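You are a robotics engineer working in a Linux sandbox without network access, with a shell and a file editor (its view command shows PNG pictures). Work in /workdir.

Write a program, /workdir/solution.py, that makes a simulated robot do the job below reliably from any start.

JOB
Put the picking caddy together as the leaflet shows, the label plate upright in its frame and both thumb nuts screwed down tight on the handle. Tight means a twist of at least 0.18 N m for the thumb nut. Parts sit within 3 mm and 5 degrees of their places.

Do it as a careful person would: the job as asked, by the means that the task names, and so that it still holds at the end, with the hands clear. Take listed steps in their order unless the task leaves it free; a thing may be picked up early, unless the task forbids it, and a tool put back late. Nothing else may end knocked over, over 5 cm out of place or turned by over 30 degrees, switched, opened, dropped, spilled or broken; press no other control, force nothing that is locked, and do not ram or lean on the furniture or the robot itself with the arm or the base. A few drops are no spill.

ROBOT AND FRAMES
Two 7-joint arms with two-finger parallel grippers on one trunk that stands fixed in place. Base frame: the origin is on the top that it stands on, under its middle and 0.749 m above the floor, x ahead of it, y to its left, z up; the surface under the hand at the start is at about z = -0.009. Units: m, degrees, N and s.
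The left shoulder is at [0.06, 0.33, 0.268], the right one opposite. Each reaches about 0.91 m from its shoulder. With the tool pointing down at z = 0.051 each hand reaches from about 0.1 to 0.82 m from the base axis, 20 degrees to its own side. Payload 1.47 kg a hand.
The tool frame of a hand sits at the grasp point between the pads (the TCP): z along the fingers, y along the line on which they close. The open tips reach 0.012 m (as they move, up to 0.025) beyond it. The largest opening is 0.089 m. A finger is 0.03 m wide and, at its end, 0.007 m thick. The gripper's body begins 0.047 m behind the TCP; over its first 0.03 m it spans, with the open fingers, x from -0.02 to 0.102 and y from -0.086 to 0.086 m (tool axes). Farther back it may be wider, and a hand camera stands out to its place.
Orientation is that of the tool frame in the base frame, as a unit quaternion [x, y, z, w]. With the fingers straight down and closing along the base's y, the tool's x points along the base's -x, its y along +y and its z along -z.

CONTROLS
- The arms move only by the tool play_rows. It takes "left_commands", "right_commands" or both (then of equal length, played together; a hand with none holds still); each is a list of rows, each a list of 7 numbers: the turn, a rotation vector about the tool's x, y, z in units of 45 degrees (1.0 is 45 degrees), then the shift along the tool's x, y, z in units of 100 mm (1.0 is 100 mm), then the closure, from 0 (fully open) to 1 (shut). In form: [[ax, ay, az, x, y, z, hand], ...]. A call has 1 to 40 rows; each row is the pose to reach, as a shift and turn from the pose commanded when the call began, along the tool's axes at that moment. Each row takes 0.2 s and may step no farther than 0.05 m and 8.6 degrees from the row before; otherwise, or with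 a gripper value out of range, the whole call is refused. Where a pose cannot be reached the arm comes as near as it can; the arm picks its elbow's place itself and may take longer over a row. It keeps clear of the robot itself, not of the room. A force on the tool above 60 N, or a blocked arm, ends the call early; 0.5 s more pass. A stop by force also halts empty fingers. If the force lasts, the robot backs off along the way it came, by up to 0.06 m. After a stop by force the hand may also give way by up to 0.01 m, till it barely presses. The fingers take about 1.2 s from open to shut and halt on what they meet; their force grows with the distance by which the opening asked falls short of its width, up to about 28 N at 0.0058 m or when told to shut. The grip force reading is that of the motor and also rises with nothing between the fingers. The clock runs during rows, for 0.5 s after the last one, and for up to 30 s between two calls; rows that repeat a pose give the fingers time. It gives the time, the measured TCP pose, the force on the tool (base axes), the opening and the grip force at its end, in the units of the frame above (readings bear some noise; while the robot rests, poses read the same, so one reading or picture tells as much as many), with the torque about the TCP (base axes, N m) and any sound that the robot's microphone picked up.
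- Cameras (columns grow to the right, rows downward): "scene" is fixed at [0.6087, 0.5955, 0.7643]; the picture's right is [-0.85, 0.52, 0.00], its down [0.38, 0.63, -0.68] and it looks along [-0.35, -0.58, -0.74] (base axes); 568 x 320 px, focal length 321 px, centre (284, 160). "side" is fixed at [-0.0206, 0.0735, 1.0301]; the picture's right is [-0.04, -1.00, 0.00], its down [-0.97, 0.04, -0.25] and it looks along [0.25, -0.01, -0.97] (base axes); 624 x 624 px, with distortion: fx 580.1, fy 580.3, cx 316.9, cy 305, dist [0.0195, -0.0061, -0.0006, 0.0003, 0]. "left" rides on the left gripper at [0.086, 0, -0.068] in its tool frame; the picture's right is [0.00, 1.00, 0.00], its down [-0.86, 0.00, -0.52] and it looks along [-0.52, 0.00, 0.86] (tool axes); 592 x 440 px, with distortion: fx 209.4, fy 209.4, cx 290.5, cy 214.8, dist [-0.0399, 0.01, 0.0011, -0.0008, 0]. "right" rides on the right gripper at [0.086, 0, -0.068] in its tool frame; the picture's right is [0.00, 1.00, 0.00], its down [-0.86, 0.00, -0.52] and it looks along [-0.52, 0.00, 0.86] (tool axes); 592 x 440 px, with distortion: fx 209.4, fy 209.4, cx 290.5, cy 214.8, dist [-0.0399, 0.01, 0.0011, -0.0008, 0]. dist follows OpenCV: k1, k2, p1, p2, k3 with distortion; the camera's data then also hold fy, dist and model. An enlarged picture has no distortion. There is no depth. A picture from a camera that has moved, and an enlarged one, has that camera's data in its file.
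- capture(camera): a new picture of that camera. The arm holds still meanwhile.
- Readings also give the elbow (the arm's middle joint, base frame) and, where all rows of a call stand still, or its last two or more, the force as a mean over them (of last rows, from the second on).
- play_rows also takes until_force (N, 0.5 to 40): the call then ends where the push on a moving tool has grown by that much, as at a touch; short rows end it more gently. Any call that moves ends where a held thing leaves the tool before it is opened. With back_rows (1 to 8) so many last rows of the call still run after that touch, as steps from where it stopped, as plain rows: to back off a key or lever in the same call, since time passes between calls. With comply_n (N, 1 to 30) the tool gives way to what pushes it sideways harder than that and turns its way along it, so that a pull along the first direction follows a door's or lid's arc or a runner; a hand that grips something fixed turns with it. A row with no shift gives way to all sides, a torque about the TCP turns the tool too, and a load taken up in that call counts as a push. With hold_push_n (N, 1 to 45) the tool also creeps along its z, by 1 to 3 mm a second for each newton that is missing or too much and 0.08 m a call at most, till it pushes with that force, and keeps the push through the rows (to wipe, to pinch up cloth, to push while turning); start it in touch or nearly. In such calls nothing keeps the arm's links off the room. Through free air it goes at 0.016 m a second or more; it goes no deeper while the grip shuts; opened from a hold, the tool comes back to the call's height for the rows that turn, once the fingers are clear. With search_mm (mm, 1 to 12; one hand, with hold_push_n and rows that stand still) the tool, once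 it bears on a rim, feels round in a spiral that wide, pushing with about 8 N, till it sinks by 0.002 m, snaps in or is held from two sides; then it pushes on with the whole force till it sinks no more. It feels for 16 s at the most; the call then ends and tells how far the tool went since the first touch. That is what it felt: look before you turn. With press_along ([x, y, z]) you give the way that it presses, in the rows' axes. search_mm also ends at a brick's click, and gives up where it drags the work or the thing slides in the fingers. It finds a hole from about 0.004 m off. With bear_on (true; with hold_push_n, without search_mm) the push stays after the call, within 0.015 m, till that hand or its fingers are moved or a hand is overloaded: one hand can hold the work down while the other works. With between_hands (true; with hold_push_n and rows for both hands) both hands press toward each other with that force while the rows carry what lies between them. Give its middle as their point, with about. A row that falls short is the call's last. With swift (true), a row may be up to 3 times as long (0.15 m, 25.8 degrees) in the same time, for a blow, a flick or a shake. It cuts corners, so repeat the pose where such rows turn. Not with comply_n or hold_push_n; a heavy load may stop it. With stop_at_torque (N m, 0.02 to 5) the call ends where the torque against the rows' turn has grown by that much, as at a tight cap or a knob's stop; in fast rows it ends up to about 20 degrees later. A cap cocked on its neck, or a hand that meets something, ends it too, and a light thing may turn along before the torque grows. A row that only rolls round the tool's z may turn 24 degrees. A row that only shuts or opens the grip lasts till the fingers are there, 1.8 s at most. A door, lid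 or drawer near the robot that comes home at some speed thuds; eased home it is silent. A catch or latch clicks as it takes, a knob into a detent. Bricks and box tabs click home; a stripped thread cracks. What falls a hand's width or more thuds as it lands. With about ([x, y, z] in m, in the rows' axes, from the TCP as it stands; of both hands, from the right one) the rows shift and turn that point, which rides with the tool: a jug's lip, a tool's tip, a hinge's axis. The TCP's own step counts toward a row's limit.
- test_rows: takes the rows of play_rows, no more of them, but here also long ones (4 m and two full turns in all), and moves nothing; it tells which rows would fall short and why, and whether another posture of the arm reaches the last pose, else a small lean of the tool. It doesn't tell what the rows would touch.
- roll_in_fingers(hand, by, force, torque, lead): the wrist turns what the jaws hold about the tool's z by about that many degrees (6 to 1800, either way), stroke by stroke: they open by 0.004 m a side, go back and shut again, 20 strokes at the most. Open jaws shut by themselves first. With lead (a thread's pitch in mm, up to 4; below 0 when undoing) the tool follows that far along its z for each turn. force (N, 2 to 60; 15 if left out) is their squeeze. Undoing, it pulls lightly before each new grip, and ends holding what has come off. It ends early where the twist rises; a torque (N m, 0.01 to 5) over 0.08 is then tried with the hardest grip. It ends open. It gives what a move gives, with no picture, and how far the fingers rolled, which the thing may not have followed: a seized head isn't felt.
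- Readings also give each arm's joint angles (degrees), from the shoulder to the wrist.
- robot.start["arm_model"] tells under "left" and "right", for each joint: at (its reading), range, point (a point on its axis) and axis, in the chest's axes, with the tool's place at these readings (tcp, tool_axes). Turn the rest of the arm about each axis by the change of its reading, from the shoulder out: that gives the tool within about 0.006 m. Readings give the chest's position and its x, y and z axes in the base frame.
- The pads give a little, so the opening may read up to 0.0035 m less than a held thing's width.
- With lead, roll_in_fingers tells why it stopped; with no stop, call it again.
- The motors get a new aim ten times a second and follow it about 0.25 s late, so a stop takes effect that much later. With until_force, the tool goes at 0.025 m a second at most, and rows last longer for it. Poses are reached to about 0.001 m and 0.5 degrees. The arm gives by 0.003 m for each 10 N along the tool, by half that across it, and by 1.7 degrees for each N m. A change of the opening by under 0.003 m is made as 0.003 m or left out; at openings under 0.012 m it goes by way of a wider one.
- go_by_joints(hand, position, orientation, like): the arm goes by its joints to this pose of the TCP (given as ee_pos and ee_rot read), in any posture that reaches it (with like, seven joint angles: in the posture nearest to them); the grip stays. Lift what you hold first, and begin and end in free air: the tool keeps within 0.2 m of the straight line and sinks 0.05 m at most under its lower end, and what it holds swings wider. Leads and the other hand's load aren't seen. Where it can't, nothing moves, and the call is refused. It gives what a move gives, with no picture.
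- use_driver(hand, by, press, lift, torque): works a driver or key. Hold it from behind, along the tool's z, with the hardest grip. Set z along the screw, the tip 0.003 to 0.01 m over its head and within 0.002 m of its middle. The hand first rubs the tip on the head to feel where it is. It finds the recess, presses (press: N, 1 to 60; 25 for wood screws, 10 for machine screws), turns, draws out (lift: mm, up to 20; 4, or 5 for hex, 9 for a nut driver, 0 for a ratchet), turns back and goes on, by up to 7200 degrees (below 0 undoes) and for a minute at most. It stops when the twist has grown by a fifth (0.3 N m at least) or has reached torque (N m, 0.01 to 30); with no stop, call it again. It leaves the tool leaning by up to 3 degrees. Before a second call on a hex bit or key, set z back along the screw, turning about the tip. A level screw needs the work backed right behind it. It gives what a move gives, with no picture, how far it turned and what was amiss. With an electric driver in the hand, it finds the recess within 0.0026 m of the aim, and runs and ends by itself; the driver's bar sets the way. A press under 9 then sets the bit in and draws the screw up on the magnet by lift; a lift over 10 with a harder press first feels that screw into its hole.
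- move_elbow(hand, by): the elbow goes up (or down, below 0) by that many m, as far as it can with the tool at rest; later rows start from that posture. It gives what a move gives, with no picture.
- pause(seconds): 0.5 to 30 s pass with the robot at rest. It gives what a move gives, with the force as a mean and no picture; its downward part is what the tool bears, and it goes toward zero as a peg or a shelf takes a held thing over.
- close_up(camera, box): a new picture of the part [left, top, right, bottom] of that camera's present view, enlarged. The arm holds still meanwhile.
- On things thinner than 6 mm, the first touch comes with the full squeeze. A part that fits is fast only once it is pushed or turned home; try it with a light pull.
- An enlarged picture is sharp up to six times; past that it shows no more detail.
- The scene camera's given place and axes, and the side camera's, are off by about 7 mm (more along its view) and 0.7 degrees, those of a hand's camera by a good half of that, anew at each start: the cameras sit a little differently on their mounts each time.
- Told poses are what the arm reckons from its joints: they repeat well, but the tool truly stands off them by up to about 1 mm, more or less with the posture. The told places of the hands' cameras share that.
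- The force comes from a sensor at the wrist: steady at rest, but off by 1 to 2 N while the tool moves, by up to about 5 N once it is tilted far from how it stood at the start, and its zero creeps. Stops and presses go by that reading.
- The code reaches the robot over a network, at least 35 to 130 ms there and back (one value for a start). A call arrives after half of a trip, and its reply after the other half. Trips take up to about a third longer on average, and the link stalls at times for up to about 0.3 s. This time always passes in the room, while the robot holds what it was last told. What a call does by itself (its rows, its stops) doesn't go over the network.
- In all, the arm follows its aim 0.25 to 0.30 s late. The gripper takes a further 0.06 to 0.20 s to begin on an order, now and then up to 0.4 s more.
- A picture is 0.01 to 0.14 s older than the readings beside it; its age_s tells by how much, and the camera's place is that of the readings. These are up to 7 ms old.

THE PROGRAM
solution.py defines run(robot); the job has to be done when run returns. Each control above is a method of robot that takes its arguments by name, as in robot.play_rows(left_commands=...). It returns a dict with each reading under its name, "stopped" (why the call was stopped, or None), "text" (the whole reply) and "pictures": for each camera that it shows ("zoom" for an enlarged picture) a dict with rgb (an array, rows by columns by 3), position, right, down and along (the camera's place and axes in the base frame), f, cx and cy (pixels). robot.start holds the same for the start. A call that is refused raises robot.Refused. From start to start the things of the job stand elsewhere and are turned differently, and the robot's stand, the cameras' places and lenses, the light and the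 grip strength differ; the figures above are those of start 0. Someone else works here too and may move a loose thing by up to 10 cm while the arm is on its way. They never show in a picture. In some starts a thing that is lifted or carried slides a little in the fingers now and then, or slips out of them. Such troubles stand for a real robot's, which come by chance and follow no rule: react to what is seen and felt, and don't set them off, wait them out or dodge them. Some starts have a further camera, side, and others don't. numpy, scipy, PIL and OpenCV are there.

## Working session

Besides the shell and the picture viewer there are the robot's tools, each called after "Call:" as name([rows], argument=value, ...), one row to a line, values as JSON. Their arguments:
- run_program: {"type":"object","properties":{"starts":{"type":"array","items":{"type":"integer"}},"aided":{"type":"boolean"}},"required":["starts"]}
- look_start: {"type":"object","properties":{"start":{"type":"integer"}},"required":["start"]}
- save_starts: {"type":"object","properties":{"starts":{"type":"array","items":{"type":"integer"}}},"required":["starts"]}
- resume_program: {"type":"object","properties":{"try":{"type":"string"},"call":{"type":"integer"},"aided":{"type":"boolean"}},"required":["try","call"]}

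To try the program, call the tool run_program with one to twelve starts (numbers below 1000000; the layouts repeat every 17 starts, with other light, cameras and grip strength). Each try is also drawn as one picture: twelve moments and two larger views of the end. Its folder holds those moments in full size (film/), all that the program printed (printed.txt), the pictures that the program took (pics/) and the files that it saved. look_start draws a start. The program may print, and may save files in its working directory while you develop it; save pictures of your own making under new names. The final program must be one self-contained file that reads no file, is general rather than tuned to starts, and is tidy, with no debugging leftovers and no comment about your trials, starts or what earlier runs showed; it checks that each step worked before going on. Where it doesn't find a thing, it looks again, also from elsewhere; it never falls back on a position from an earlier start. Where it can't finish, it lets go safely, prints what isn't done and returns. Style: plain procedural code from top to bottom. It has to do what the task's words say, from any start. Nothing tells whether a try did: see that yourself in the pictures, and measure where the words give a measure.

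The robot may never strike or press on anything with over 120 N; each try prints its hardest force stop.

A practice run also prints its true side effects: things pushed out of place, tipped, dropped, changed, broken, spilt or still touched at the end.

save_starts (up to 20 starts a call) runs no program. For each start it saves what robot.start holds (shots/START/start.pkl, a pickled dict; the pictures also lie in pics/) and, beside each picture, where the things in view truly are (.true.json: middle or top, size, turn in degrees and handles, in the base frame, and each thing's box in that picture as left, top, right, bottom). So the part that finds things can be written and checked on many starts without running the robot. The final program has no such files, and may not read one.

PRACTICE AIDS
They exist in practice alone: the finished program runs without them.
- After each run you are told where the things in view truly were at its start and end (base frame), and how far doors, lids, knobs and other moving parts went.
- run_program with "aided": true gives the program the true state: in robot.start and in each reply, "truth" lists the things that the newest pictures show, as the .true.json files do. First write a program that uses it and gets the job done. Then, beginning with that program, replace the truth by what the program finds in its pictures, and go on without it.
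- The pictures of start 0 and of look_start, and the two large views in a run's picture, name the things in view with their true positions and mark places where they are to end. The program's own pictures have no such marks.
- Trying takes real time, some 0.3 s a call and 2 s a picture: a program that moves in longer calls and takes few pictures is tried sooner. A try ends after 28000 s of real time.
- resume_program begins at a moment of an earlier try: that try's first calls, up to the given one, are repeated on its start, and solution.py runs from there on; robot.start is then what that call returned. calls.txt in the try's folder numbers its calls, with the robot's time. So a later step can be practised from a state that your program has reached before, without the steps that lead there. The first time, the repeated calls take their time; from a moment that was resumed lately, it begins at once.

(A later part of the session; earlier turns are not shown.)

```bash
cd /workdir && python3 tab.py 017 'FAILED|CRASH' 700
```

```text
== runs/017_start0 done 8 steps 20
[1046] labe l hand19.4 R[0.9 -0.1 -0.5].7 |[1056] play 21.4 1.8 [0.9, 0.9, -0.8] 0.0728 []| |[1056] label the arm fell short| |[1070] search [0.25 0.4 -0.01] 4 [0.62, 0.62, 0.54]| |[1082] verify [0.245 0.404 -0.007] [0.02 1. 0] 4 [0.42, 0.37]| |[1095] search [0.15 0.5 -0.01] 4 [0.65, 0.39, 0.37]| |[1107] verify [0.245 0.405 -0.008] [0 1. 0.01] 4 [0.48, 0.39]| |[1107] FAILED label|
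== runs/017_start2 done 6 steps 12
[199] divi l seat0.2 R[0.3 -1. -1.].8 |[210] DROP 34 37| |out| |[224] search [0.29 0.25 -0.01] 4 [0.6, 0.44, 0.37]| |[266] verify [0.087 0.261 0.024] [0 -0.01 1.] 3 [0.52, 0.37]| |[282] divider no hand can take it| |[355] search [0.09 0.26 -0.01] 3 [0.55, 0.55, 0.46]| |[366] play 3.9 0.5 [-0.6, 0.4, -0.5] 0.0887 []| |[367] play 3.3 0.4 [-0.2, 0.3, -0.4] 0.0887 []| |[383] verify [0.086 0.261 0.024] [0 -0.01 1.] 3 [0.51, 0.35]| |[404] divider no hand can take it| |[424] play 4.0 0.4 [0.2, 0.2, 0.0] 0.0887 []| |[483] search [0.09 0.26 -0.01] 3 [0.56, 0.45, 0.37]| |[515] verify [0.087 0.261 0.024] [0 -0.01 1.] 3 [0.53, 0.37]| |[536] divider no hand can take it| |[556] play 4.3 0.5 [0.2, 0.6, -0.
[1291] nut l seat0.9 R[0.7 -0.3 -0.8].56 |[1302] DROP 6 17| |out| |[1316] search [0.44 0.07 -0.01] 4 [0.49, 0.46, 0.0]| |[1328] verify [0.433 -0.006 0.009] [-0.48 -0.85 -0.22] 4 [0.13, 0.03]| |[1340] search [0.45 0 -0.01] 4 [0.73, 0.71, 0.69]| |[1352] verify [0.526 0.153 0.068] [0.41 0.83 0.37] 4 [0.05, 0.02]| |[1364] search [0.45 0.25 -0.01] 4 [0.21, 0.21, 0.0]| |[1376] search [0.15 0 -0.01] 4 [0.6, 0.58, 0.58]| |[1391] play 3.9 0.4 [0.1, 0.1, 0.1] 0.0887 []| |[1392] verify [0.015 0.039 0.08] [-0.36 0.91 0.18] 3 [0.12, 0.08]| |[1407] search [0.45 -0.25 -0.01] 4 [0.0, 0.0, 0.0]| |[1424] search [0.15 0.25 -0.01] 3 [0.51, 0.0, 0.0]| |[1440] verify [0.008 0.051 0.061] [0.49 -0.79 0.36] 3 [0.08,
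[1489] nut l seat0.8 R[0.4 -0.9 -0.4].75 |[1500] DROP 3 31| |out| |[1514] search [0.49 0.04 -0.01] 4 [0.55, 0.54, 0.54]| |[1526] verify [0.434 -0.003 0.009] [0.06 0.94 0.33] 4 [0.1, 0.03]| |[1538] search [0.45 0 -0.01] 4 [0.7, 0.68, 0.66]| |[1550] verify [0.533 0.149 0.085] [-0.28 -0.88 0.38] 4 [0.04, 0.03]| |[1562] search [0.45 0.25 -0.01] 4 [0.25, 0.23, 0.19]| |[1574] verify [0.429 0.245 0.037] [-0.78 -0.56 0.29] 4 [0.05, 0.02]| |[1589] search [0.45 -0.25 -0.01] 4 [0.0, 0.0, 0.0]| |[1601] search [0.15 0 -0.01] 4 [0.6, 0.56, 0.52]| |[1610] verify [-0.015 0.031 0.117] [-0.29 0.95 0.08] 2 [0.16, 0.0]| |[1631] search [0.15 0.25 -0.01] 3 [0.49, 0.0, 0.0]| |[1661] verify [0.126 0.347 0.027] [0.7
== runs/017_start8 done 7 steps 22
[1080] nut r table11.0 R[0.8 -0.3 0.2].66 |[1092] DROP 4 18| |out| |[1145] search [0.07 -0.14 0] 4 [0.6, 0.0, 0.0]| |[1157] verify [-0.005 -0.034 0.074] [0.31 -0.61 0.73] 2 [0.07, 0.05]| |[1162] play 3.6 0.4 [-0.4, 0.9, -1.6] 0.0889 []| |[1187] search [0.15 -0.25 0] 3 [0.53, 0.52, 0.49]| |[1192] play 3.1 0.3 [0.2, 1.3, -2.0] 0.0889 []| |[1209] verify [0.026 -0.07 0.073] [0.58 0.54 0.61] 3 [0.01, 0.01]| |[1221] search [0.15 0 0] 4 [0.46, 0.46, 0.43]| |[1237] verify [0.015 -0.039 0.078] [-0.03 -0.98 0.18] 3 [0.09, 0.06]| |[1250] search [0.15 -0.5 0] 4 [0.0, 0.0, 0.0]| |[1262] search [0.45 -0.25 0] 4 [0.65, 0.0, 0.0]| |[1274] verify [0.468 -0.102 0.096] [-0.59 -0.66 0.45] 4 [0.02, 0.02]| |[1311
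[1418] nut l seat6.4 R[0.5 0.3 0.4].77 |[1430] DROP 4 40| |out| |[1461] search [0.14 -0.18 0] 3 [0.64, 0.63, 0.54]| |[1481] verify [0.149 -0.264 0.014] [0 0.01 1.] 3 [0.41, 0.09]| |[1497] search [0.15 -0.25 0] 3 [0.0, 0.0, 0.0]| |[1499] play 3.7 0.2 [-1.0, -0.3, -0.4] 0.0886 []| |[1509] search [0.15 0 0] 4 [0.51, 0.48, 0.47]| |[1525] verify [0.012 -0.037 0.083] [-0.94 -0.32 0.09] 3 [0.09, 0.07]| |[1525] nut there is no free way| |[1525] nut there is no free way| |[1525] nut there is no free way| |[1525] nut there is no free way| |[1525] nut there is no free way| |[1525] nut there is no free way| |[1525] nut there is no free way| |[1525] nut there is no free way| |[1525] nut there is no free 
== runs/017_start9 done 7 steps 16
[617] nut r seat1.3 R[2.7 -2.4 -0.2].02/0.0 |[624] nut it is not where it was| |[639] search [0.29 -0.31 0] 4 [0.71, 0.67, 0.63]| |[682] verify [0.122 -0.285 0.015] [-0.68 0.73 -0.08] 3 [0.11, 0.05]| |[687] play 4.8 0.5 [0.4, 1.4, -0.7] 0.0885 []| |[722] search [0.15 -0.25 0] 3 [0.22, 0.21, 0.16]| |[734] search [0.45 -0.25 0] 4 [0.0, 0.0, 0.0]| |[747] search [0.15 -0.5 0] 4 [0.0, 0.0, 0.0]| |[759] search [0.45 -0.5 0] 4 [0.0, 0.0, 0.0]| |[771] search [0.15 0 0] 4 [0.46, 0.33, 0.0]| |[783] verify [0.265 -0.119 0.047] [0.15 0.59 0.8] 4 [0.06, 0.04]| |[795] search [0.45 0 0] 4 [0.0, 0.0, 0.0]| |[807] search [0.15 -0.75 0] 4 [0.49, 0.0, 0.0]| |[819] verify [0.128 -0.786 0.018] [0.06 0.93 0.36] 4
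== runs/017_start10 done 6 steps 16
[704] labe l seat3.2 R[1.8 2.4 -1.4].29 |[715] DROP 5 16| |out| |[755] play 3.1 0.2 [0.5, -0.6, -0.4] 0.0889 []| |[757] search [0.15 0.11 -0.01] 4 [0.7, 0.4, 0.37]| |[763] play 4.5 0.5 [-0.7, -0.1, 0.5] 0.0889 []| |[788] verify [0.141 0.203 -0.006] [0.04 1. -0.01] 3 [0.5, 0.4]| |[951] label no hand can take it| |[954] play 3.9 0.3 [-0.5, 0.1, 0.5] 0.0889 []| |[975] search [0.14 0.2 -0.01] 3 [0.73, 0.72, 0.48]| |[980] play 3.3 0.2 [-0.9, 0.4, 0.7] 0.0889 []| |[1005] verify [0.14 0.203 -0.007] [-0.04 -1. 0] 3 [0.5, 0.4]| |[1168] label no hand can take it| |[1171] play 4.1 0.3 [-0.4, 0.3, 0.6] 0.0889 []| |[1192] search [0.14 0.2 -0.01] 3 [0.74, 0.74, 0.71]| |[1222] verify [0.14 0.203 -0.007] [0
[2276] nut r table8.6 R[0.5 0.2 0.7].77 |[2287] DROP 11 13| |out| |[2302] search [0.26 -0.24 -0.01] 4 [0.73, 0.73, 0.73]| |[2341] verify [0.142 -0.342 0.007] [-0.27 0.95 -0.18] 2 [0.24, 0.05]| |[2354] search [0.15 -0.25 -0.01] 3 [0.0, 0.0, 0.0]| |[2366] search [0.45 -0.25 -0.01] 4 [0.52, 0.49, 0.49]| |[2378] verify [0.427 -0.273 -0.009] [0.07 -0.96 0.28] 4 [0.02, 0.02]| |[2390] search [0.15 0 -0.01] 4 [0.54, 0.53, 0.53]| |[2403] verify [0.018 0.039 0.086] [0.41 0.89 -0.2] 3 [0.26, 0.25]| |[2438] search [0.15 -0.5 -0.01] 3 [0.57, 0.0, 0.0]| |[2486] verify [0.016 -0.395 0.02] [0.97 -0.18 0.15] 3 [0.55, 0.11]| |[2486] nut no hand can take it| |[2517] search [0.02 -0.4 -0.01] 1 [0.0, 0.0, 0.0]| 
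[3003] nut r seat0.8 R[-0.5 -0.1 1.2].65 |[3014] DROP 8 33| |out| |[3028] search [0.54 -0.18 -0.01] 4 [0.0, 0.0, 0.0]| |[3040] search [0.45 -0.25 -0.01] 4 [0.47, 0.47, 0.44]| |[3052] verify [0.432 -0.274 0] [0.28 -0.96 0.06] 4 [0.01, 0.01]| |[3064] search [0.45 0 -0.01] 4 [0.62, 0.45, 0.31]| |[3076] verify [0.365 -0.014 0.109] [-0.07 0.98 0.16] 4 [0.01, 0.01]| |[3088] search [0.45 -0.5 -0.01] 4 [0.0, 0.0, 0.0]| |[3104] search [0.15 -0.25 -0.01] 3 [0.0, 0.0, 0.0]| |[3116] search [0.15 0 -0.01] 4 [0.56, 0.54, 0.53]| |[3129] verify [0.023 0.039 0.094] [-0.72 0.69 -0.08] 3 [0.17, 0.09]| |[3141] search [0.45 0.25 -0.01] 4 [0.58, 0.54, 0.52]| |[3153] verify [0.364 0.203 0.004] [-0.94 -0.18 0.3] 4 
== runs/017_start15 done 5 steps 22
[1152] labe l seat12.3 H[2. -5.3 -0.7].08/0.13 |[1159] label it is not where it was| |[1159] FAILED label| |[1159] END 5|
== runs/017_start16 done 4 steps 22
[380] divi l seat6.5 R[-0.3 -0.2 0.5].7/0.31 |[387] divider it is not where it was| |[401] search [0.46 0.34 -0.01] 4 [0.73, 0.52, 0.51]| |[413] verify [0.564 0.134 0.004] [0.24 0.96 0.16] 4 [0.02, 0.0]| |[425] search [0.45 0.25 -0.01] 4 [0.78, 0.72, 0.71]| |[437] verify [0.564 0.159 0.014] [0 0.88 -0.47] 4 [0.62, 0.0]| |[437] divider no hand can take it| |[449] search [0.56 0.16 -0.01] 4 [0.33, 0.32, 0.32]| |[461] verify [0.399 0.025 0.032] [-0.48 0.66 -0.58] 4 [0.03, 0.03]| |[473] search [0.45 0.25 -0.01] 4 [0.82, 0.8, 0.8]| |[485] verify [0.565 0.16 0.01] [0 0.93 -0.37] 4 [0.66, 0.02]| |[485] divider no hand can take it| |[497] search [0.57 0.16 -0.01] 4 [0.6, 0.3, 0.29]| |[509] verify [0
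[931] labe l hand22.5 |[933] play stopped in row 2 (left hand): the force on the tool passed its limit at 98 N (the reading| |[933] label stopped in row 2 (left hand): the force on the tool passed its limit at 98 N (the readin| |[933] FAILED label| |[933] END 4|
== runs/017_start18 done 6 steps 17
[138] divi l seat0.0 R[-0.6 1.2 -0.9].71 |[149] DROP 15 30| |out| |[152] play 4.2 0.7 [0.2, 0.0, 0.2] 0.0 []| |[191] search [0.16 0.13 -0.01] 4 [0.56, 0.55, 0.42]| |[213] verify [-0.014 0.234 -0.008] [0.02 1. 0.01] 2 [0.46, 0.45]| |[227] divider no hand can take it| |[243] search [-0.01 0.23 -0.01] 3 [0.59, 0.59, 0.59]| |[262] verify [-0.014 0.235 -0.009] [-0.01 1. 0] 2 [0.56, 0.54]| |[276] divider no hand can take it| |[279] play 3.8 0.3 [2.4, 0.4, 0.5] 0.0883 []| |[292] search [-0.01 0.23 -0.01] 3 [0.54, 0.53, 0.52]| |[297] play 4.0 0.2 [2.3, 1.8, 0.5] 0.0883 []| |[311] verify [-0.014 0.235 -0.008] [0.02 1. 0.01] 2 [0.46, 0.46]| |[325] divider no hand can take it| |[341] search [-0.01 0.23
[1163] labe l seat4.3 R[0.2 0.7 1.].56 |[1174] DROP 8 43| |out| |[1188] search [0.23 0.33 -0.01] 4 [0.6, 0.6, 0.6]| |[1201] verify [0.275 0.342 0.004] [0.01 0.9 0.45] 4 [0.29, 0.28]| |[1226] search [0.15 0.25 -0.01] 3 [0.71, 0.51, 0.43]| |[1239] verify [0.274 0.341 0.003] [0.01 0.9 0.44] 4 [0.43, 0.23]| |[1239] label no hand can take it| |[1252] search [0.27 0.34 -0.01] 4 [0.53, 0.52, 0.52]| |[1265] verify [0.275 0.341 0.005] [0.03 0.9 0.43] 4 [0.29, 0.23]| |[1303] search [0.15 0.25 -0.01] 3 [0.73, 0.34, 0.33]| |[1316] verify [0.275 0.342 0.003] [0 0.9 0.44] 4 [0.31, 0.27]| |[1328] search [0.45 0.25 -0.01] 4 [0.61, 0.53, 0.49]| |[1341] verify [0.275 0.342 0.004] [0 0.89 0.45] 4 [0.33, 0.26]|
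[2163] nut r seat1.1 R[0.4 0.7 -0.7].76 |[2176] DROP 2 18| |out| |[2182] play 3.7 0.5 [0.5, -0.2, 0.8] 0.0883 []| |[2192] search [0.15 -0.07 -0.01] 4 [0.41, 0.0, 0.0]| |[2209] verify [0.104 -0.259 0.019] [-0.66 0.66 0.36] 3 [0.07, 0.02]| |[2221] search [0.15 0 -0.01] 4 [0.54, 0.51, 0.47]| |[2239] verify [0.019 0.039 0.082] [0.29 0.95 -0.11] 3 [0.18, 0.06]| |[2252] search [0.15 -0.25 -0.01] 3 [0.47, 0.46, 0.0]| |[2266] verify [0.06 -0.264 0.005] [0.03 -0.91 0.41] 2 [0.12, 0.04]| |[2278] search [0.45 0 -0.01] 4 [0.62, 0.53, 0.48]| |[2290] verify [0.29 0.054 0.025] [0.74 -0.66 -0.07] 4 [0.19, 0.09]| |[2316] search [0.15 0.25 -0.01] 3 [0.63, 0.6, 0.59]| |[2331] verify [0.021 0.063 0.066] [0.86 -
```

```bash
cd /workdir && ls && wc -l src/* && cat build.sh && cat src/10_base.py src/20_shapes.py src/25_vision.py
```

```text
__pycache__
a.txt
b.txt
build.sh
cal.py
dev.py
ed.py
fingers_old.py
fix11.pkl
lib0.py
mock.py
mont.py
names.py
orth.py
pc.py
pics
prog.py
rec.py
runs
shots
solution.py
src
src_v1
src_v2
start0
summ.py
t1.py
t10.py
t11.py
t12.py
t13.py
t14.py
t15.py
t16.py
t17.py
t2.py
t3.py
t4.py
t5.py
t6.py
t7.py
t8.py
t9.py
tab.py
x1.py
x2.py
   68 src/10_base.py
  160 src/20_shapes.py
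  200 src/25_vision.py
   79 src/27_find.py
   83 src/28_fallen.py
  102 src/30_motion.py
  259 src/40_plan.py
  183 src/50_look.py
  202 src/90_run.py
 1336 total
cd /workdir; cat src/*.py > prog.py; cat prog.py $1 rec.py > solution.py; printf '\ndef note(*a): pass\n' >> prog.py; python3 -m py_compile solution.py; python3 names.py solution.py
"""Put the picking caddy together: partition, dividers, label, handle, thumb nuts."""
from itertools import islice, product
from types import SimpleNamespace

import cv2
import numpy as np
from scipy.optimize import least_squares
from scipy.spatial.transform import Rotation

MM = 0.001
HANDS = ("left", "right")
OTHER = {"left": "right", "right": "left"}
SIDE = {"left": 1, "right": -1}
SHOULDER = {"left": np.array([0.06, 0.33]), "right": np.array([0.06, -0.33])}
WIDEST = 0.0888


class Setback(Exception):
    """A step did not come out as it should."""


def altered(record, **changes):
    return SimpleNamespace(**{**vars(record), **changes})


# ---------------------------------------------------------------- poses (4 x 4 matrices)

def shift(x=0.0, y=0.0, z=0.0):
    pose = np.eye(4)
    pose[:3, 3] = x, y, z
    return pose


def turn(x=0.0, y=0.0, z=0.0):
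    """The pose for a rotation vector in degrees."""
    pose = np.eye(4)
    pose[:3, :3] = Rotation.from_rotvec([x, y, z], degrees=True).as_matrix()
    return pose


def twist(pose):
    """The rotation vector of a pose, in degrees."""
    return Rotation.from_matrix(pose[:3, :3]).as_rotvec(degrees=True)


def inv(pose):
    return np.linalg.inv(pose)


def placed(pose, points):
    return np.asarray(points) @ pose[:3, :3].T + pose[:3, 3]


def heading(pose):
    return np.degrees(np.arctan2(pose[1, 0], pose[0, 0]))


def apart(a, b):
    """Distance and angle between two poses."""
    return np.linalg.norm(a[:3, 3] - b[:3, 3]), np.linalg.norm(twist(inv(a) @ b))


def unit(vectors):
    return vectors / (np.linalg.norm(vectors, axis=-1, keepdims=True) + 1e-12)


DOWN = turn(y=180)
MOUNT = shift(0.087, 0, -0.068) @ turn(y=-31) @ turn(z=90)


# ---------------------------------------------------------------- shapes (entered in mm)
# An edge sample is a row of: point, direction, the normals of its two faces, and a radius
# (for the outline of a round bar about that line). A box is a pose and three half sizes.

X, Y, Z = np.eye(3)


def line(a, b, face=Z, other_face=None, gap=4.0, radius=0.0):
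    a, b = np.array(a, float), np.array(b, float)
    count = max(3, round(np.linalg.norm(b - a) / gap))
    faces = np.r_[face, face if other_face is None else other_face]
    return np.array([np.r_[(a + (b - a) * k / (count + 1)) * MM, unit(b - a), faces, radius * MM]
                     for k in range(1, count + 1)])


def ring(x, y, z, radius, count=16, lobes=0.0):
    angle = np.arange(count) * 2 * np.pi / count + np.array([[0], [1e-3]])
    reach = radius + lobes * np.cos(8 * angle)
    here, ahead = np.stack([x + reach * np.cos(angle), y + reach * np.sin(angle), z + 0 * angle], -1)
    return np.c_[here * MM, unit(ahead - here), np.tile(np.r_[Z, Z, 0], (count, 1))]


def bar(a, b, radius, gap=6.0):
    return np.vstack([line(a, b, Z, -Z, gap, side * radius) for side in (-1, 1)])


def slab(corners, thickness, face, gap=4.0):
    """The edges of a flat piece, whose corners run anticlockwise round the normal of its face."""
    corners, half, edges = np.array(corners, float), face * thickness / 2, []
    rims = unit(np.cross(corners - np.roll(corners, 1, 0), face))
    for k, (a, b) in enumerate(zip(np.roll(corners, 1, 0), corners)):
        edges += [line(a + half, b + half, face, rims[k], gap), line(a - half, b - half, -face, rims[k], gap),
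                  line(a - half, a + half, rims[k - 1], rims[k], gap)]
    return np.vstack(edges)


def box(x0, x1, y0, y1, z0, z1):
    low, high = np.array([x0, y0, z0]) * MM, np.array([x1, y1, z1]) * MM
    return shift(*(low + high) / 2), np.abs(high - low) / 2


def moved(pose, boxes):
    return [(pose @ centre, half) for centre, half in boxes]


def tub_edges():
    edges = []
    for s in (-1, 1):
        edges += [line((s * 79.9, -118, 69.1), (s * 79.9, 118, 69.1), -s * X, gap=8),
                  line((s * 77.1, -118, 69.2), (s * 77.1, 118, 69.2), s * X, gap=8),
                  line((-73, s * 124.9, 69.1), (73, s * 124.9, 69.1), -s * Y, gap=8),
                  line((-12, s * 99.3, 71.5), (12, s * 99.3, 71.5)), ring(0, s * 110, 89.8, 2.0, 12)]
        for e in (-1, 1):
            edges += [line((e * 11.8, s * 99, 71.5), (e * 11.8, s * 120, 71.5)),
                      line((e * 14, s * 122.2, 69.2), (e * 73, s * 122.2, 69.2), s * Y, gap=8)]
    return np.vstack(edges)


def handle_edges():
    corners = [(-123.8, -12.85, 3), (123.8, -12.85, 3), (123.8, 12.85, 3), (-123.8, 12.85, 3)]
    edges = [slab(corners, 6, Z, 10), bar((-36, 0, 56), (36, 0, 56), 8)]
    for s in (-1, 1):
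        edges += [ring(s * 110, 0, 6, 3.75), bar((s * 57, 0, 8), (s * 53.5, 0, 40), 7.5)]
    return np.vstack(edges)


def leaflet_edges():
    corners = [(-210, -96, 3), (210, -96, 3), (210, 43, 264), (-210, 43, 264)]
    return np.vstack([line(corners[k - 1], corners[k], Z, -Z, 15) for k in range(4)])


def tip_reach(opening):
    """How far the finger tips stand beyond the TCP, in m."""
    return np.sqrt(0.055 ** 2 - (opening / 2 - 0.010) ** 2) - 0.030


def hand_boxes(opening):
    """The fingers and the body of a hand, and last its camera and the stalk of that."""
    y, tip, boxes = opening / 2 / MM, tip_reach(opening) / MM, []
    for s in (-1, 1):
        boxes += [box(-15, 15, s * y, s * (y + 6.5), tip - 45, tip),
                  box(-10, 10, s * y, s * (y + 13), tip - 45, tip - 12),
                  box(-14, 14, s * y, s * (y + 18), tip - 62, tip - 38),
                  box(-14, 14, s * (y + 5), s * (y + 31), tip - 75, tip - 48),
                  box(-14, 14, s * (y + 20), s * (52 + 0.78 * y), tip - 88, tip - 58)]
    return boxes + [box(-22, 26, -52, 52, -80, -43), box(-57, 38, -52, 52, -175, -79),
                    box(-50, 50, -50, 50, -290, -175), box(72, 110, -14, 14, -97, -61), box(35, 85, -6, 6, -125, -88)]


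def hold(anchor, width, gap, bite, cost=0.0):
    """A place for the fingers, which close along the anchor's y and reach the bite beyond it along its z."""
    return SimpleNamespace(anchor=anchor, width=width * MM, opening=(width + gap) * MM, bite=bite * MM, cost=cost)


def plate_shape(length, thickness, height, colour, bite, entry, rib=0, barcode=False):
    x, y, middle, holds = length / 2, thickness / 2, shift(z=height / 2 * MM), []
    corners = [(3 - x, 0, 0), (x - 3, 0, 0), (x, 0, 3), (x, 0, height), (-x, 0, height), (-x, 0, 3)]
    marks = [line((e * 21.3, s * y, 8), (e * 21.3, s * y, 25), s * Y, gap=2) for s, e in product((-1, 1), (-1, 1)) if barcode]
    spots = ([(k * x, 0, height - drop) for k in np.linspace(-0.84, 0.84, 7) for drop in (2, 5)]
             + [(s * (x - 4), 0, k * height) for s in (-1, 1) for k in (0.1, 0.4, 0.65)])
    for angle, side in product((0, 90, 180, 270), (0, -1, 1)):
        span, depth = (height, length) if angle % 180 else (length, height)
        spot = middle @ turn(y=angle) @ shift(side * min(span / 2 - 19, 45) * MM)
        holds.append(hold(spot @ shift(z=depth / 2 * MM) @ DOWN, thickness, 15, 14 if angle else bite, 3 * abs(side)))
        if depth < 78:
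            holds.append(hold(spot @ turn(x=90 if angle < 180 else -90), depth, 12, y + rib + 0.7, 1 + abs(side)))
    return SimpleNamespace(
        edges=np.vstack([slab(corners, thickness, -Y), *marks]), holds=holds, entry=entry * MM, slack=16 * MM,
        boxes=[box(-x, x, -y, y, 0, height)] + [box(s * 38, s * 46, -y - rib, y + rib, 0, height) for s in (-1, 1) if rib],
        level=height * MM, foot=5 * MM, period=180, colour=colour, spots=np.array(spots) * MM)


# Level is the height at which a thing is sought and foot that of its stand. Entry is the height over
# its seat at which it meets its guides, and slack the height under which it counts as entered.
SHAPES = {
    "tub": SimpleNamespace(
        edges=tub_edges(), level=70 * MM, foot=0, period=180, colour="green",
        boxes=[box(-80, 80, -125, 125, 0, 2), box(-80, -77, -125, 125, 0, 69), box(77, 80, -125, 125, 0, 69),
               box(-80, 80, -125, -122, 0, 69), box(-80, 80, 122, 125, 0, 69), box(-87, -80, -35, 35, 30, 64),
               box(-12, 12, -122, -99, 0, 71), box(-12, 12, 99, 122, 0, 71), box(-3, 3, -113, -107, 71, 90),
               box(-3, 3, 107, 113, 71, 90), box(-97, -81, -90, 90, 0, 18), box(81, 97, -90, 90, 0, 18),
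               box(-45, 45, -142, -126, 0, 18), box(-45, 45, 126, 142, 0, 18)]
        + [box(s * 73, s * 77, e * 38, e * 46, 0, 66) for s, e in product((-1, 1), (-1, 1))],
        spots=np.array(list(product([-77, 77], range(-110, 111, 44), [62]))
                       + list(product(range(-66, 67, 44), [-122, 122], [62]))) * MM),
    "leaflet": SimpleNamespace(
        edges=leaflet_edges(), level=3 * MM, foot=0, period=360, colour="light",
        boxes=moved(shift(0, -0.096, 0) @ turn(x=62), [box(-210, 210, 0, 300, -4, 3)])
        + [box(-150, 150, -20, 96, 0, 140)],
        spots=np.array([(x, -96 + 139 * k, 3 + 261 * k) for x in range(-200, 201, 80) for k in (0.07, 0.5, 0.97)]) * MM),
    "partition": plate_shape(196, 4, 67, "dark", 24, 67, rib=5),
    "divider": plate_shape(74, 3, 64, "light", 22, 67),
    "label": plate_shape(61, 3, 50, "yellow", 12, 35, barcode=True),
    "handle": SimpleNamespace(
        edges=handle_edges(), level=6 * MM, foot=0, period=180, colour="orange", entry=18 * MM, slack=5 * MM,
        holds=[hold(shift(z=56 * MM) @ turn(x=roll) @ DOWN @ shift(z=-8 * MM), 16, 20, 22, abs(roll) / 6) for roll in (0, -35, 35)]
        + [hold(shift(s * 55 * MM, 0, 27 * MM) @ turn(x=e * 90) @ turn(z=90) @ shift(z=-8 * MM), 15, 16, 16, 1)
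           for s, e in product((-1, 1), (-1, 1))],
        boxes=[box(-124, 124, -13, 13, 0, 6), box(-56, 56, -8, 8, 48, 64), box(-64, -48, -8, 8, 4, 50),
               box(48, 64, -8, 8, 4, 50)],
        spots=np.array(list(product((-119, -98, -80, 80, 98, 119), (-6, 6), [6])) + [(-25, 0, 56), (25, 0, 56)]) * MM),
    "nut": SimpleNamespace(
        edges=np.vstack([ring(0, 0, 14.5, 13.5, 48, 1.0), ring(0, 0, 15.7, 5.8, 28), ring(0, 0, 15.7, 3.2, 20)]),
        level=15 * MM, foot=0, period=45, colour="dark", entry=12 * MM, slack=9 * MM,
        holds=[hold(shift(z=16 * MM) @ turn(z=22.5 * k) @ DOWN, 27, 8, 13, 0 if k % 2 else 3) for k in range(8)],
        boxes=[box(-13, 13, -13, 13, 0, 14)], spots=ring(0, 0, 15, 9.5, 12)[:, :3]),
}

# The camera pole, and the arms' round columns with their flanges.
STAND = [box(-45, 45, -45, 45, 0, 70), box(-90, 77, -27, 27, 70, 108), box(-20, 20, -20, 20, 120, 900)] + [
    (shift(*SHOULDER[hand], height / 2) @ turn(z=yaw), np.array([radius, 0.4 * radius, height / 2]))
    for hand, yaw, (radius, height) in product(HANDS, (0, 45, 90, 135), [(0.046, 0.3), (0.057, 0.008)])]

# Where the parts belong, in the tub's frame, in the leaflet's order.
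SEATS = ([("partition", shift(z=4 * MM) @ turn(z=90))]
         + [("divider", shift(x * MM, y * MM, 4 * MM)) for y, x in product((-42, 42), (39.7, -39.7))]
         + [("label", shift(-82.8 * MM, 0, 34 * MM) @ turn(z=90)), ("handle", shift(z=72 * MM) @ turn(z=90))]
         + [("nut", shift(0, y * MM, 78 * MM)) for y in (-110, 110)])


# ---------------------------------------------------------------- cameras

def distort(points, dist):
    x, y = points[..., 0], points[..., 1]
    r2 = np.minimum(x * x + y * y, 6)
    gain = 1 + r2 * (dist[0] + r2 * (dist[1] + r2 * dist[4]))
    return np.stack([x * gain + 2 * dist[2] * x * y + dist[3] * (r2 + 2 * x * x),
                     y * gain + 2 * dist[3] * x * y + dist[2] * (r2 + 2 * y * y)], -1)


def project(view, points):
    local = (points - view.pose[:3, 3]) @ view.pose[:3, :3]
    flat = np.where(local[..., 2:] > 0.01, local[..., :2] / np.maximum(local[..., 2:], 0.01), 9)
    return distort(np.clip(flat, -9, 9), view.dist) * view.focal + view.centre


def make_view(picture, hand_pose, opening, correction):
    pose = shift(*picture["position"])
    axes = np.column_stack([picture["right"], picture["down"], picture["along"]])
    pose[:3, :3] = Rotation.from_matrix(axes).as_matrix()
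    return SimpleNamespace(
        rgb=picture["rgb"], pose=pose @ correction, tool=hand_pose, opening=opening,
        image=cv2.GaussianBlur(picture["rgb"].astype(np.float32), (0, 0), 0.7),
        focal=np.array([picture["f"], picture.get("fy", picture["f"])]),
        centre=np.array([picture["cx"], picture["cy"]]) - 0.5, dist=picture.get("dist", np.zeros(5)))


def sample(image, pixels):
    grid = pixels.reshape(len(pixels), -1, 2).astype(np.float32)
    values = cv2.remap(image, grid, None, cv2.INTER_LINEAR, borderMode=cv2.BORDER_REPLICATE)
    return values.reshape(pixels.shape[:-1] + image.shape[2:])


def free_sight(view, points, boxes, margin):
    """What share of the way to each point a camera sees, before its hand or one of the boxes comes between."""
    own = [(centre, half + margin) for centre, half in moved(view.tool, hand_boxes(view.opening)[:-2])]
    rays, share = points - view.pose[:3, 3], np.ones(len(points))
    for centre, half in own + list(boxes):
        eye = placed(inv(centre), view.pose[:3, 3])[:, None]
        step = 1 / (centre[:3, :3].T @ rays.T + 1e-12)
        slack = np.abs(step) * half[:, None]
        enter, leave = (-eye * step - slack).max(0), (-eye * step + slack).min(0)
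        share = np.where((enter > leave) | (leave < 0), share, np.minimum(share, enter))
    return share


def in_sight(view, points, boxes=(), margin=1 * MM):
    """Which points lie in the picture and are not hidden."""
    pixels = project(view, points)
    seen = np.all((pixels > 3) & (pixels < np.array(view.rgb.shape[1::-1]) - 4), -1)
    seen[seen] = free_sight(view, points[seen], boxes, margin) > 0.99
    return seen


# ---------------------------------------------------------------- fitting shapes to pictures

def outline(view, edges, pose, boxes=()):
    """The edge samples that a view shows: their numbers, points, pixels and normals in the picture."""
    points = placed(pose, edges[:, :3])
    along, face, other_face = (edges[:, k:k + 3] @ pose[:3, :3].T for k in (3, 6, 9))
    sight = unit(view.pose[:3, 3] - points)
    points = points + edges[:, 12:] * unit(np.cross(along, sight))
    facing = np.maximum((face * sight).sum(1), (other_face * sight).sum(1)) > 0.01
    index = np.flatnonzero(facing & (np.abs((along * sight).sum(1)) < 0.985) & in_sight(view, points, boxes))
    pixels = project(view, points[index])
    ahead = unit(project(view, points[index] + 1e-4 * along[index]) - pixels)
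    return index, points[index], pixels, ahead[:, ::-1] * [-1, 1]


def nearest_steps(view, pixels, normals, reach):
    """The strongest step in colour within reach of each pixel, along its normal: offset, and strength from 0 to 1."""
    offsets = np.arange(-int(reach.max()) - 3, int(reach.max()) + 4.0)
    grid = (pixels[:, None, None] + offsets[:, None, None] * normals[:, None, None]
            + np.arange(-2.0, 3)[:, None] * (normals[:, ::-1] * [-1, 1])[:, None, None])
    colour = sample(view.image, grid).mean(2)
    step = np.linalg.norm(colour[:, 2:] - colour[:, :-2], axis=-1)
    before, here, after, offsets = step[:, :-2], step[:, 1:-1], step[:, 2:], offsets[2:-2]
    where = offsets + 0.5 * (after - before) / np.maximum(2 * here - before - after, 1e-6)
    strength = here ** 2 / (here ** 2 + (6 + 0.08 * colour[:, 2:-2].mean(-1)) ** 2)
    strength *= (here >= before) & (here > after) & (np.abs(where) <= reach[:, None])
    best = np.argmax(strength * here ** 0.3 * np.exp(-(offsets / reach[:, None]) ** 2), 1)[:, None]
    strength = np.take_along_axis(strength, best, 1)[:, 0]
    return np.where(strength > 0, np.take_along_axis(where, best, 1)[:, 0], 0), strength


def nudged(pose, change):
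    """The pose shifted (m) and turned (radians) in its own axes."""
    return pose @ shift(*change[:3]) @ turn(*np.degrees(change[3:]))


def leeway(x=0.0, y=0.0, z=0.0, about_x=0.0, about_y=0.0, about_z=0.0):
    """How far a pose may be off in its own axes, given in mm and degrees."""
    return np.r_[np.array([x, y, z]) * MM, np.radians([about_x, about_y, about_z])] + 1e-7


def fit(edges, pose, views, play, boxes=(), reaches=(3.0, 2.0, 1.2, 0.7, 0.5), pivot=np.eye(4), guess=np.zeros(6)):
    """Draw a shape's edges onto those in the views, within a play in the axes of a pivot on the shape.

    Gives the pose and the share of the outline that is there."""
    start, total, support = pose @ pivot, guess.copy(), 0.0
    pose = nudged(start, total) @ inv(pivot)
    for reach in reaches:
        slopes, misses, weights, scales = [], [], [], []
        for view in views:
            _, points, pixels, normals = outline(view, edges, pose, boxes)
            if len(points) == 0:
                continue
            depth = (points - view.pose[:3, 3]) @ view.pose[:3, 2]
            span = np.maximum(reach * MM * view.focal[0] / depth, 1.2 + reach)
            miss, strength = nearest_steps(view, pixels, normals, span)
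            slope = np.stack([((project(view, points + 1e-5 * axis) - pixels) * normals).sum(1) * 1e5
                              for axis in (pose @ pivot)[:3, :3].T], 1)
            slopes.append(np.c_[slope, np.cross(placed(inv(pose @ pivot), points), slope)])
            misses.append(miss)
            weights.append(strength)
            scales.append(span / 2)
        if not slopes:
            return pose, 0.0
        slope, miss, strength, scale = (np.concatenate(part) for part in (slopes, misses, weights, scales))
        change = np.zeros(6)
        for slack in (2.0, 1.0, 0.7):
            weight = strength / (1 + ((miss - slope @ change) / (slack * scale)) ** 2) / scale
            normal = slope.T @ (slope * weight[:, None]) + np.diag(play ** -2.0)
            change = np.linalg.solve(normal, slope.T @ (weight * miss) - total / play ** 2)
        total += change
        pose = nudged(start, total) @ inv(pivot)
        support = (strength * np.exp(-((miss - slope @ change) / scale) ** 2)).sum() / (len(miss) + 5)
    return pose, support


# ---------------------------------------------------------------- calibrating a hand camera

def dome_rays(pixels):
    """The directions that the pixels of a stereographic picture of the lower half space stand for."""
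    flat = (pixels - 500) / 460
    square = (flat ** 2).sum(-1, keepdims=True)
    return np.concatenate([2 * flat, square - 1], -1) / (1 + square)


def dome_picture(view):
    """A view turned to the base's axes, as local contrast, and the mask of what it shows."""
    rays = dome_rays(np.stack(np.meshgrid(np.arange(1000.0), np.arange(1000.0)), -1)) + view.pose[:3, 3]
    grey = sample(np.log(view.image.mean(2) + 20), project(view, rays))
    grey = cv2.GaussianBlur(grey, (0, 0), 0.7) - cv2.GaussianBlur(grey, (0, 0), 4)
    grey /= np.sqrt(cv2.GaussianBlur(grey * grey, (0, 0), 8) + 0.03 ** 2)
    mask = cv2.resize(in_sight(view, rays[2::5, 2::5], margin=6 * MM).astype(np.uint8), (1000, 1000))
    return np.clip(128 + 45 * grey, 0, 255).astype(np.uint8), cv2.erode(mask, np.ones((19, 19)))


def common_marks(views):
    """Marks followed through several views: their rays in each camera's axes, and where each is seen."""
    images, masks = zip(*(dome_picture(view) for view in views))
    tracks = []
    for i, view in enumerate(views):
        marks = cv2.goodFeaturesToTrack(images[i], 150, 0.05, 10, mask=masks[i], blockSize=7)[:, 0]
        rays = dome_rays(marks.astype(float))
        guess = view.pose[:3, 3] + rays * view.pose[2, 3] / np.maximum(-rays[:, 2:], 0.4)
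        track = np.full((len(marks), len(views), 2), np.nan)
        for j, other in enumerate(views):
            ray = unit(guess - other.pose[:3, 3])
            start = (500 + 460 * ray[:, :2] / (1 - ray[:, 2:])).astype(np.float32)
            found, ok, _ = cv2.calcOpticalFlowPyrLK(images[i], images[j], marks, start, winSize=(13, 13),
                                                    maxLevel=2, flags=cv2.OPTFLOW_USE_INITIAL_FLOW)
            for k in np.flatnonzero(ok[:, 0] & sample(masks[j], found) & (np.abs(found - 500).max(1) < 490)):
                patches = cv2.getRectSubPix(images[i], (15, 15), marks[k]), cv2.getRectSubPix(images[j], (15, 15), found[k])
                if cv2.matchTemplate(*patches, cv2.TM_CCOEFF_NORMED)[0, 0] > 0.85:
                    track[k, j] = found[k]
        tracks.append(track)
    tracks = np.concatenate(tracks)
    tracks = tracks[np.isfinite(tracks[..., 0]).sum(1) >= 3]
    axes = np.array([view.pose[:3, :3] for view in views])
    return np.einsum("mvi,vij->mvj", dome_rays(np.nan_to_num(tracks)), axes), np.isfinite(tracks[..., 0])


def calibrate(views):
    """The correction to a hand camera's place that makes its views agree."""
    rays, seen = common_marks(views)
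    poses = np.array([view.pose for view in views])
    prior = np.r_[leeway(5, 5, 8, 0.6, 0.6, 0.6), np.tile(leeway(0.2, 0.2, 0.2, 0.02, 0.02, 0.02), len(views))]

    def intersect(errors):
        errors = errors[:6] + errors[6:].reshape(-1, 6)
        eyes = poses[:, :3, 3] + np.einsum("vij,vj->vi", poses[:, :3, :3], errors[:, :3])
        axes = poses[:, :3, :3] @ Rotation.from_rotvec(errors[:, 3:]).as_matrix()
        sight = np.einsum("vij,mvj->mvi", axes, rays) * seen[..., None]
        spread = np.eye(3) * (seen.sum(1) + 1e-9)[:, None, None] - sight.transpose(0, 2, 1) @ sight
        pull = seen @ eyes - (sight * (sight * eyes).sum(-1, keepdims=True)).sum(1)
        marks = np.linalg.solve(spread, pull[..., None]).transpose(0, 2, 1)
        return marks[:, 0], (unit(marks - eyes) - sight) * seen[..., None] * views[0].focal[0]

    errors = np.zeros(len(prior))
    for limit in (8, 3, 1.2, 0.7):
        good = np.linalg.norm(intersect(errors)[1], axis=-1).max(1) < limit
        rays, seen = rays[good], seen[good]
        errors = least_squares(lambda e: np.r_[2 * intersect(e)[1][seen].ravel(), e / prior], errors,
                               x_scale=prior, loss="soft_l1", max_nfev=6).x
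    print("marks", len(seen), (errors[:3] * 1e3).round(1), np.degrees(errors[3:6]).round(2))  # DEBUG
    return nudged(np.eye(4), errors[:6])
```

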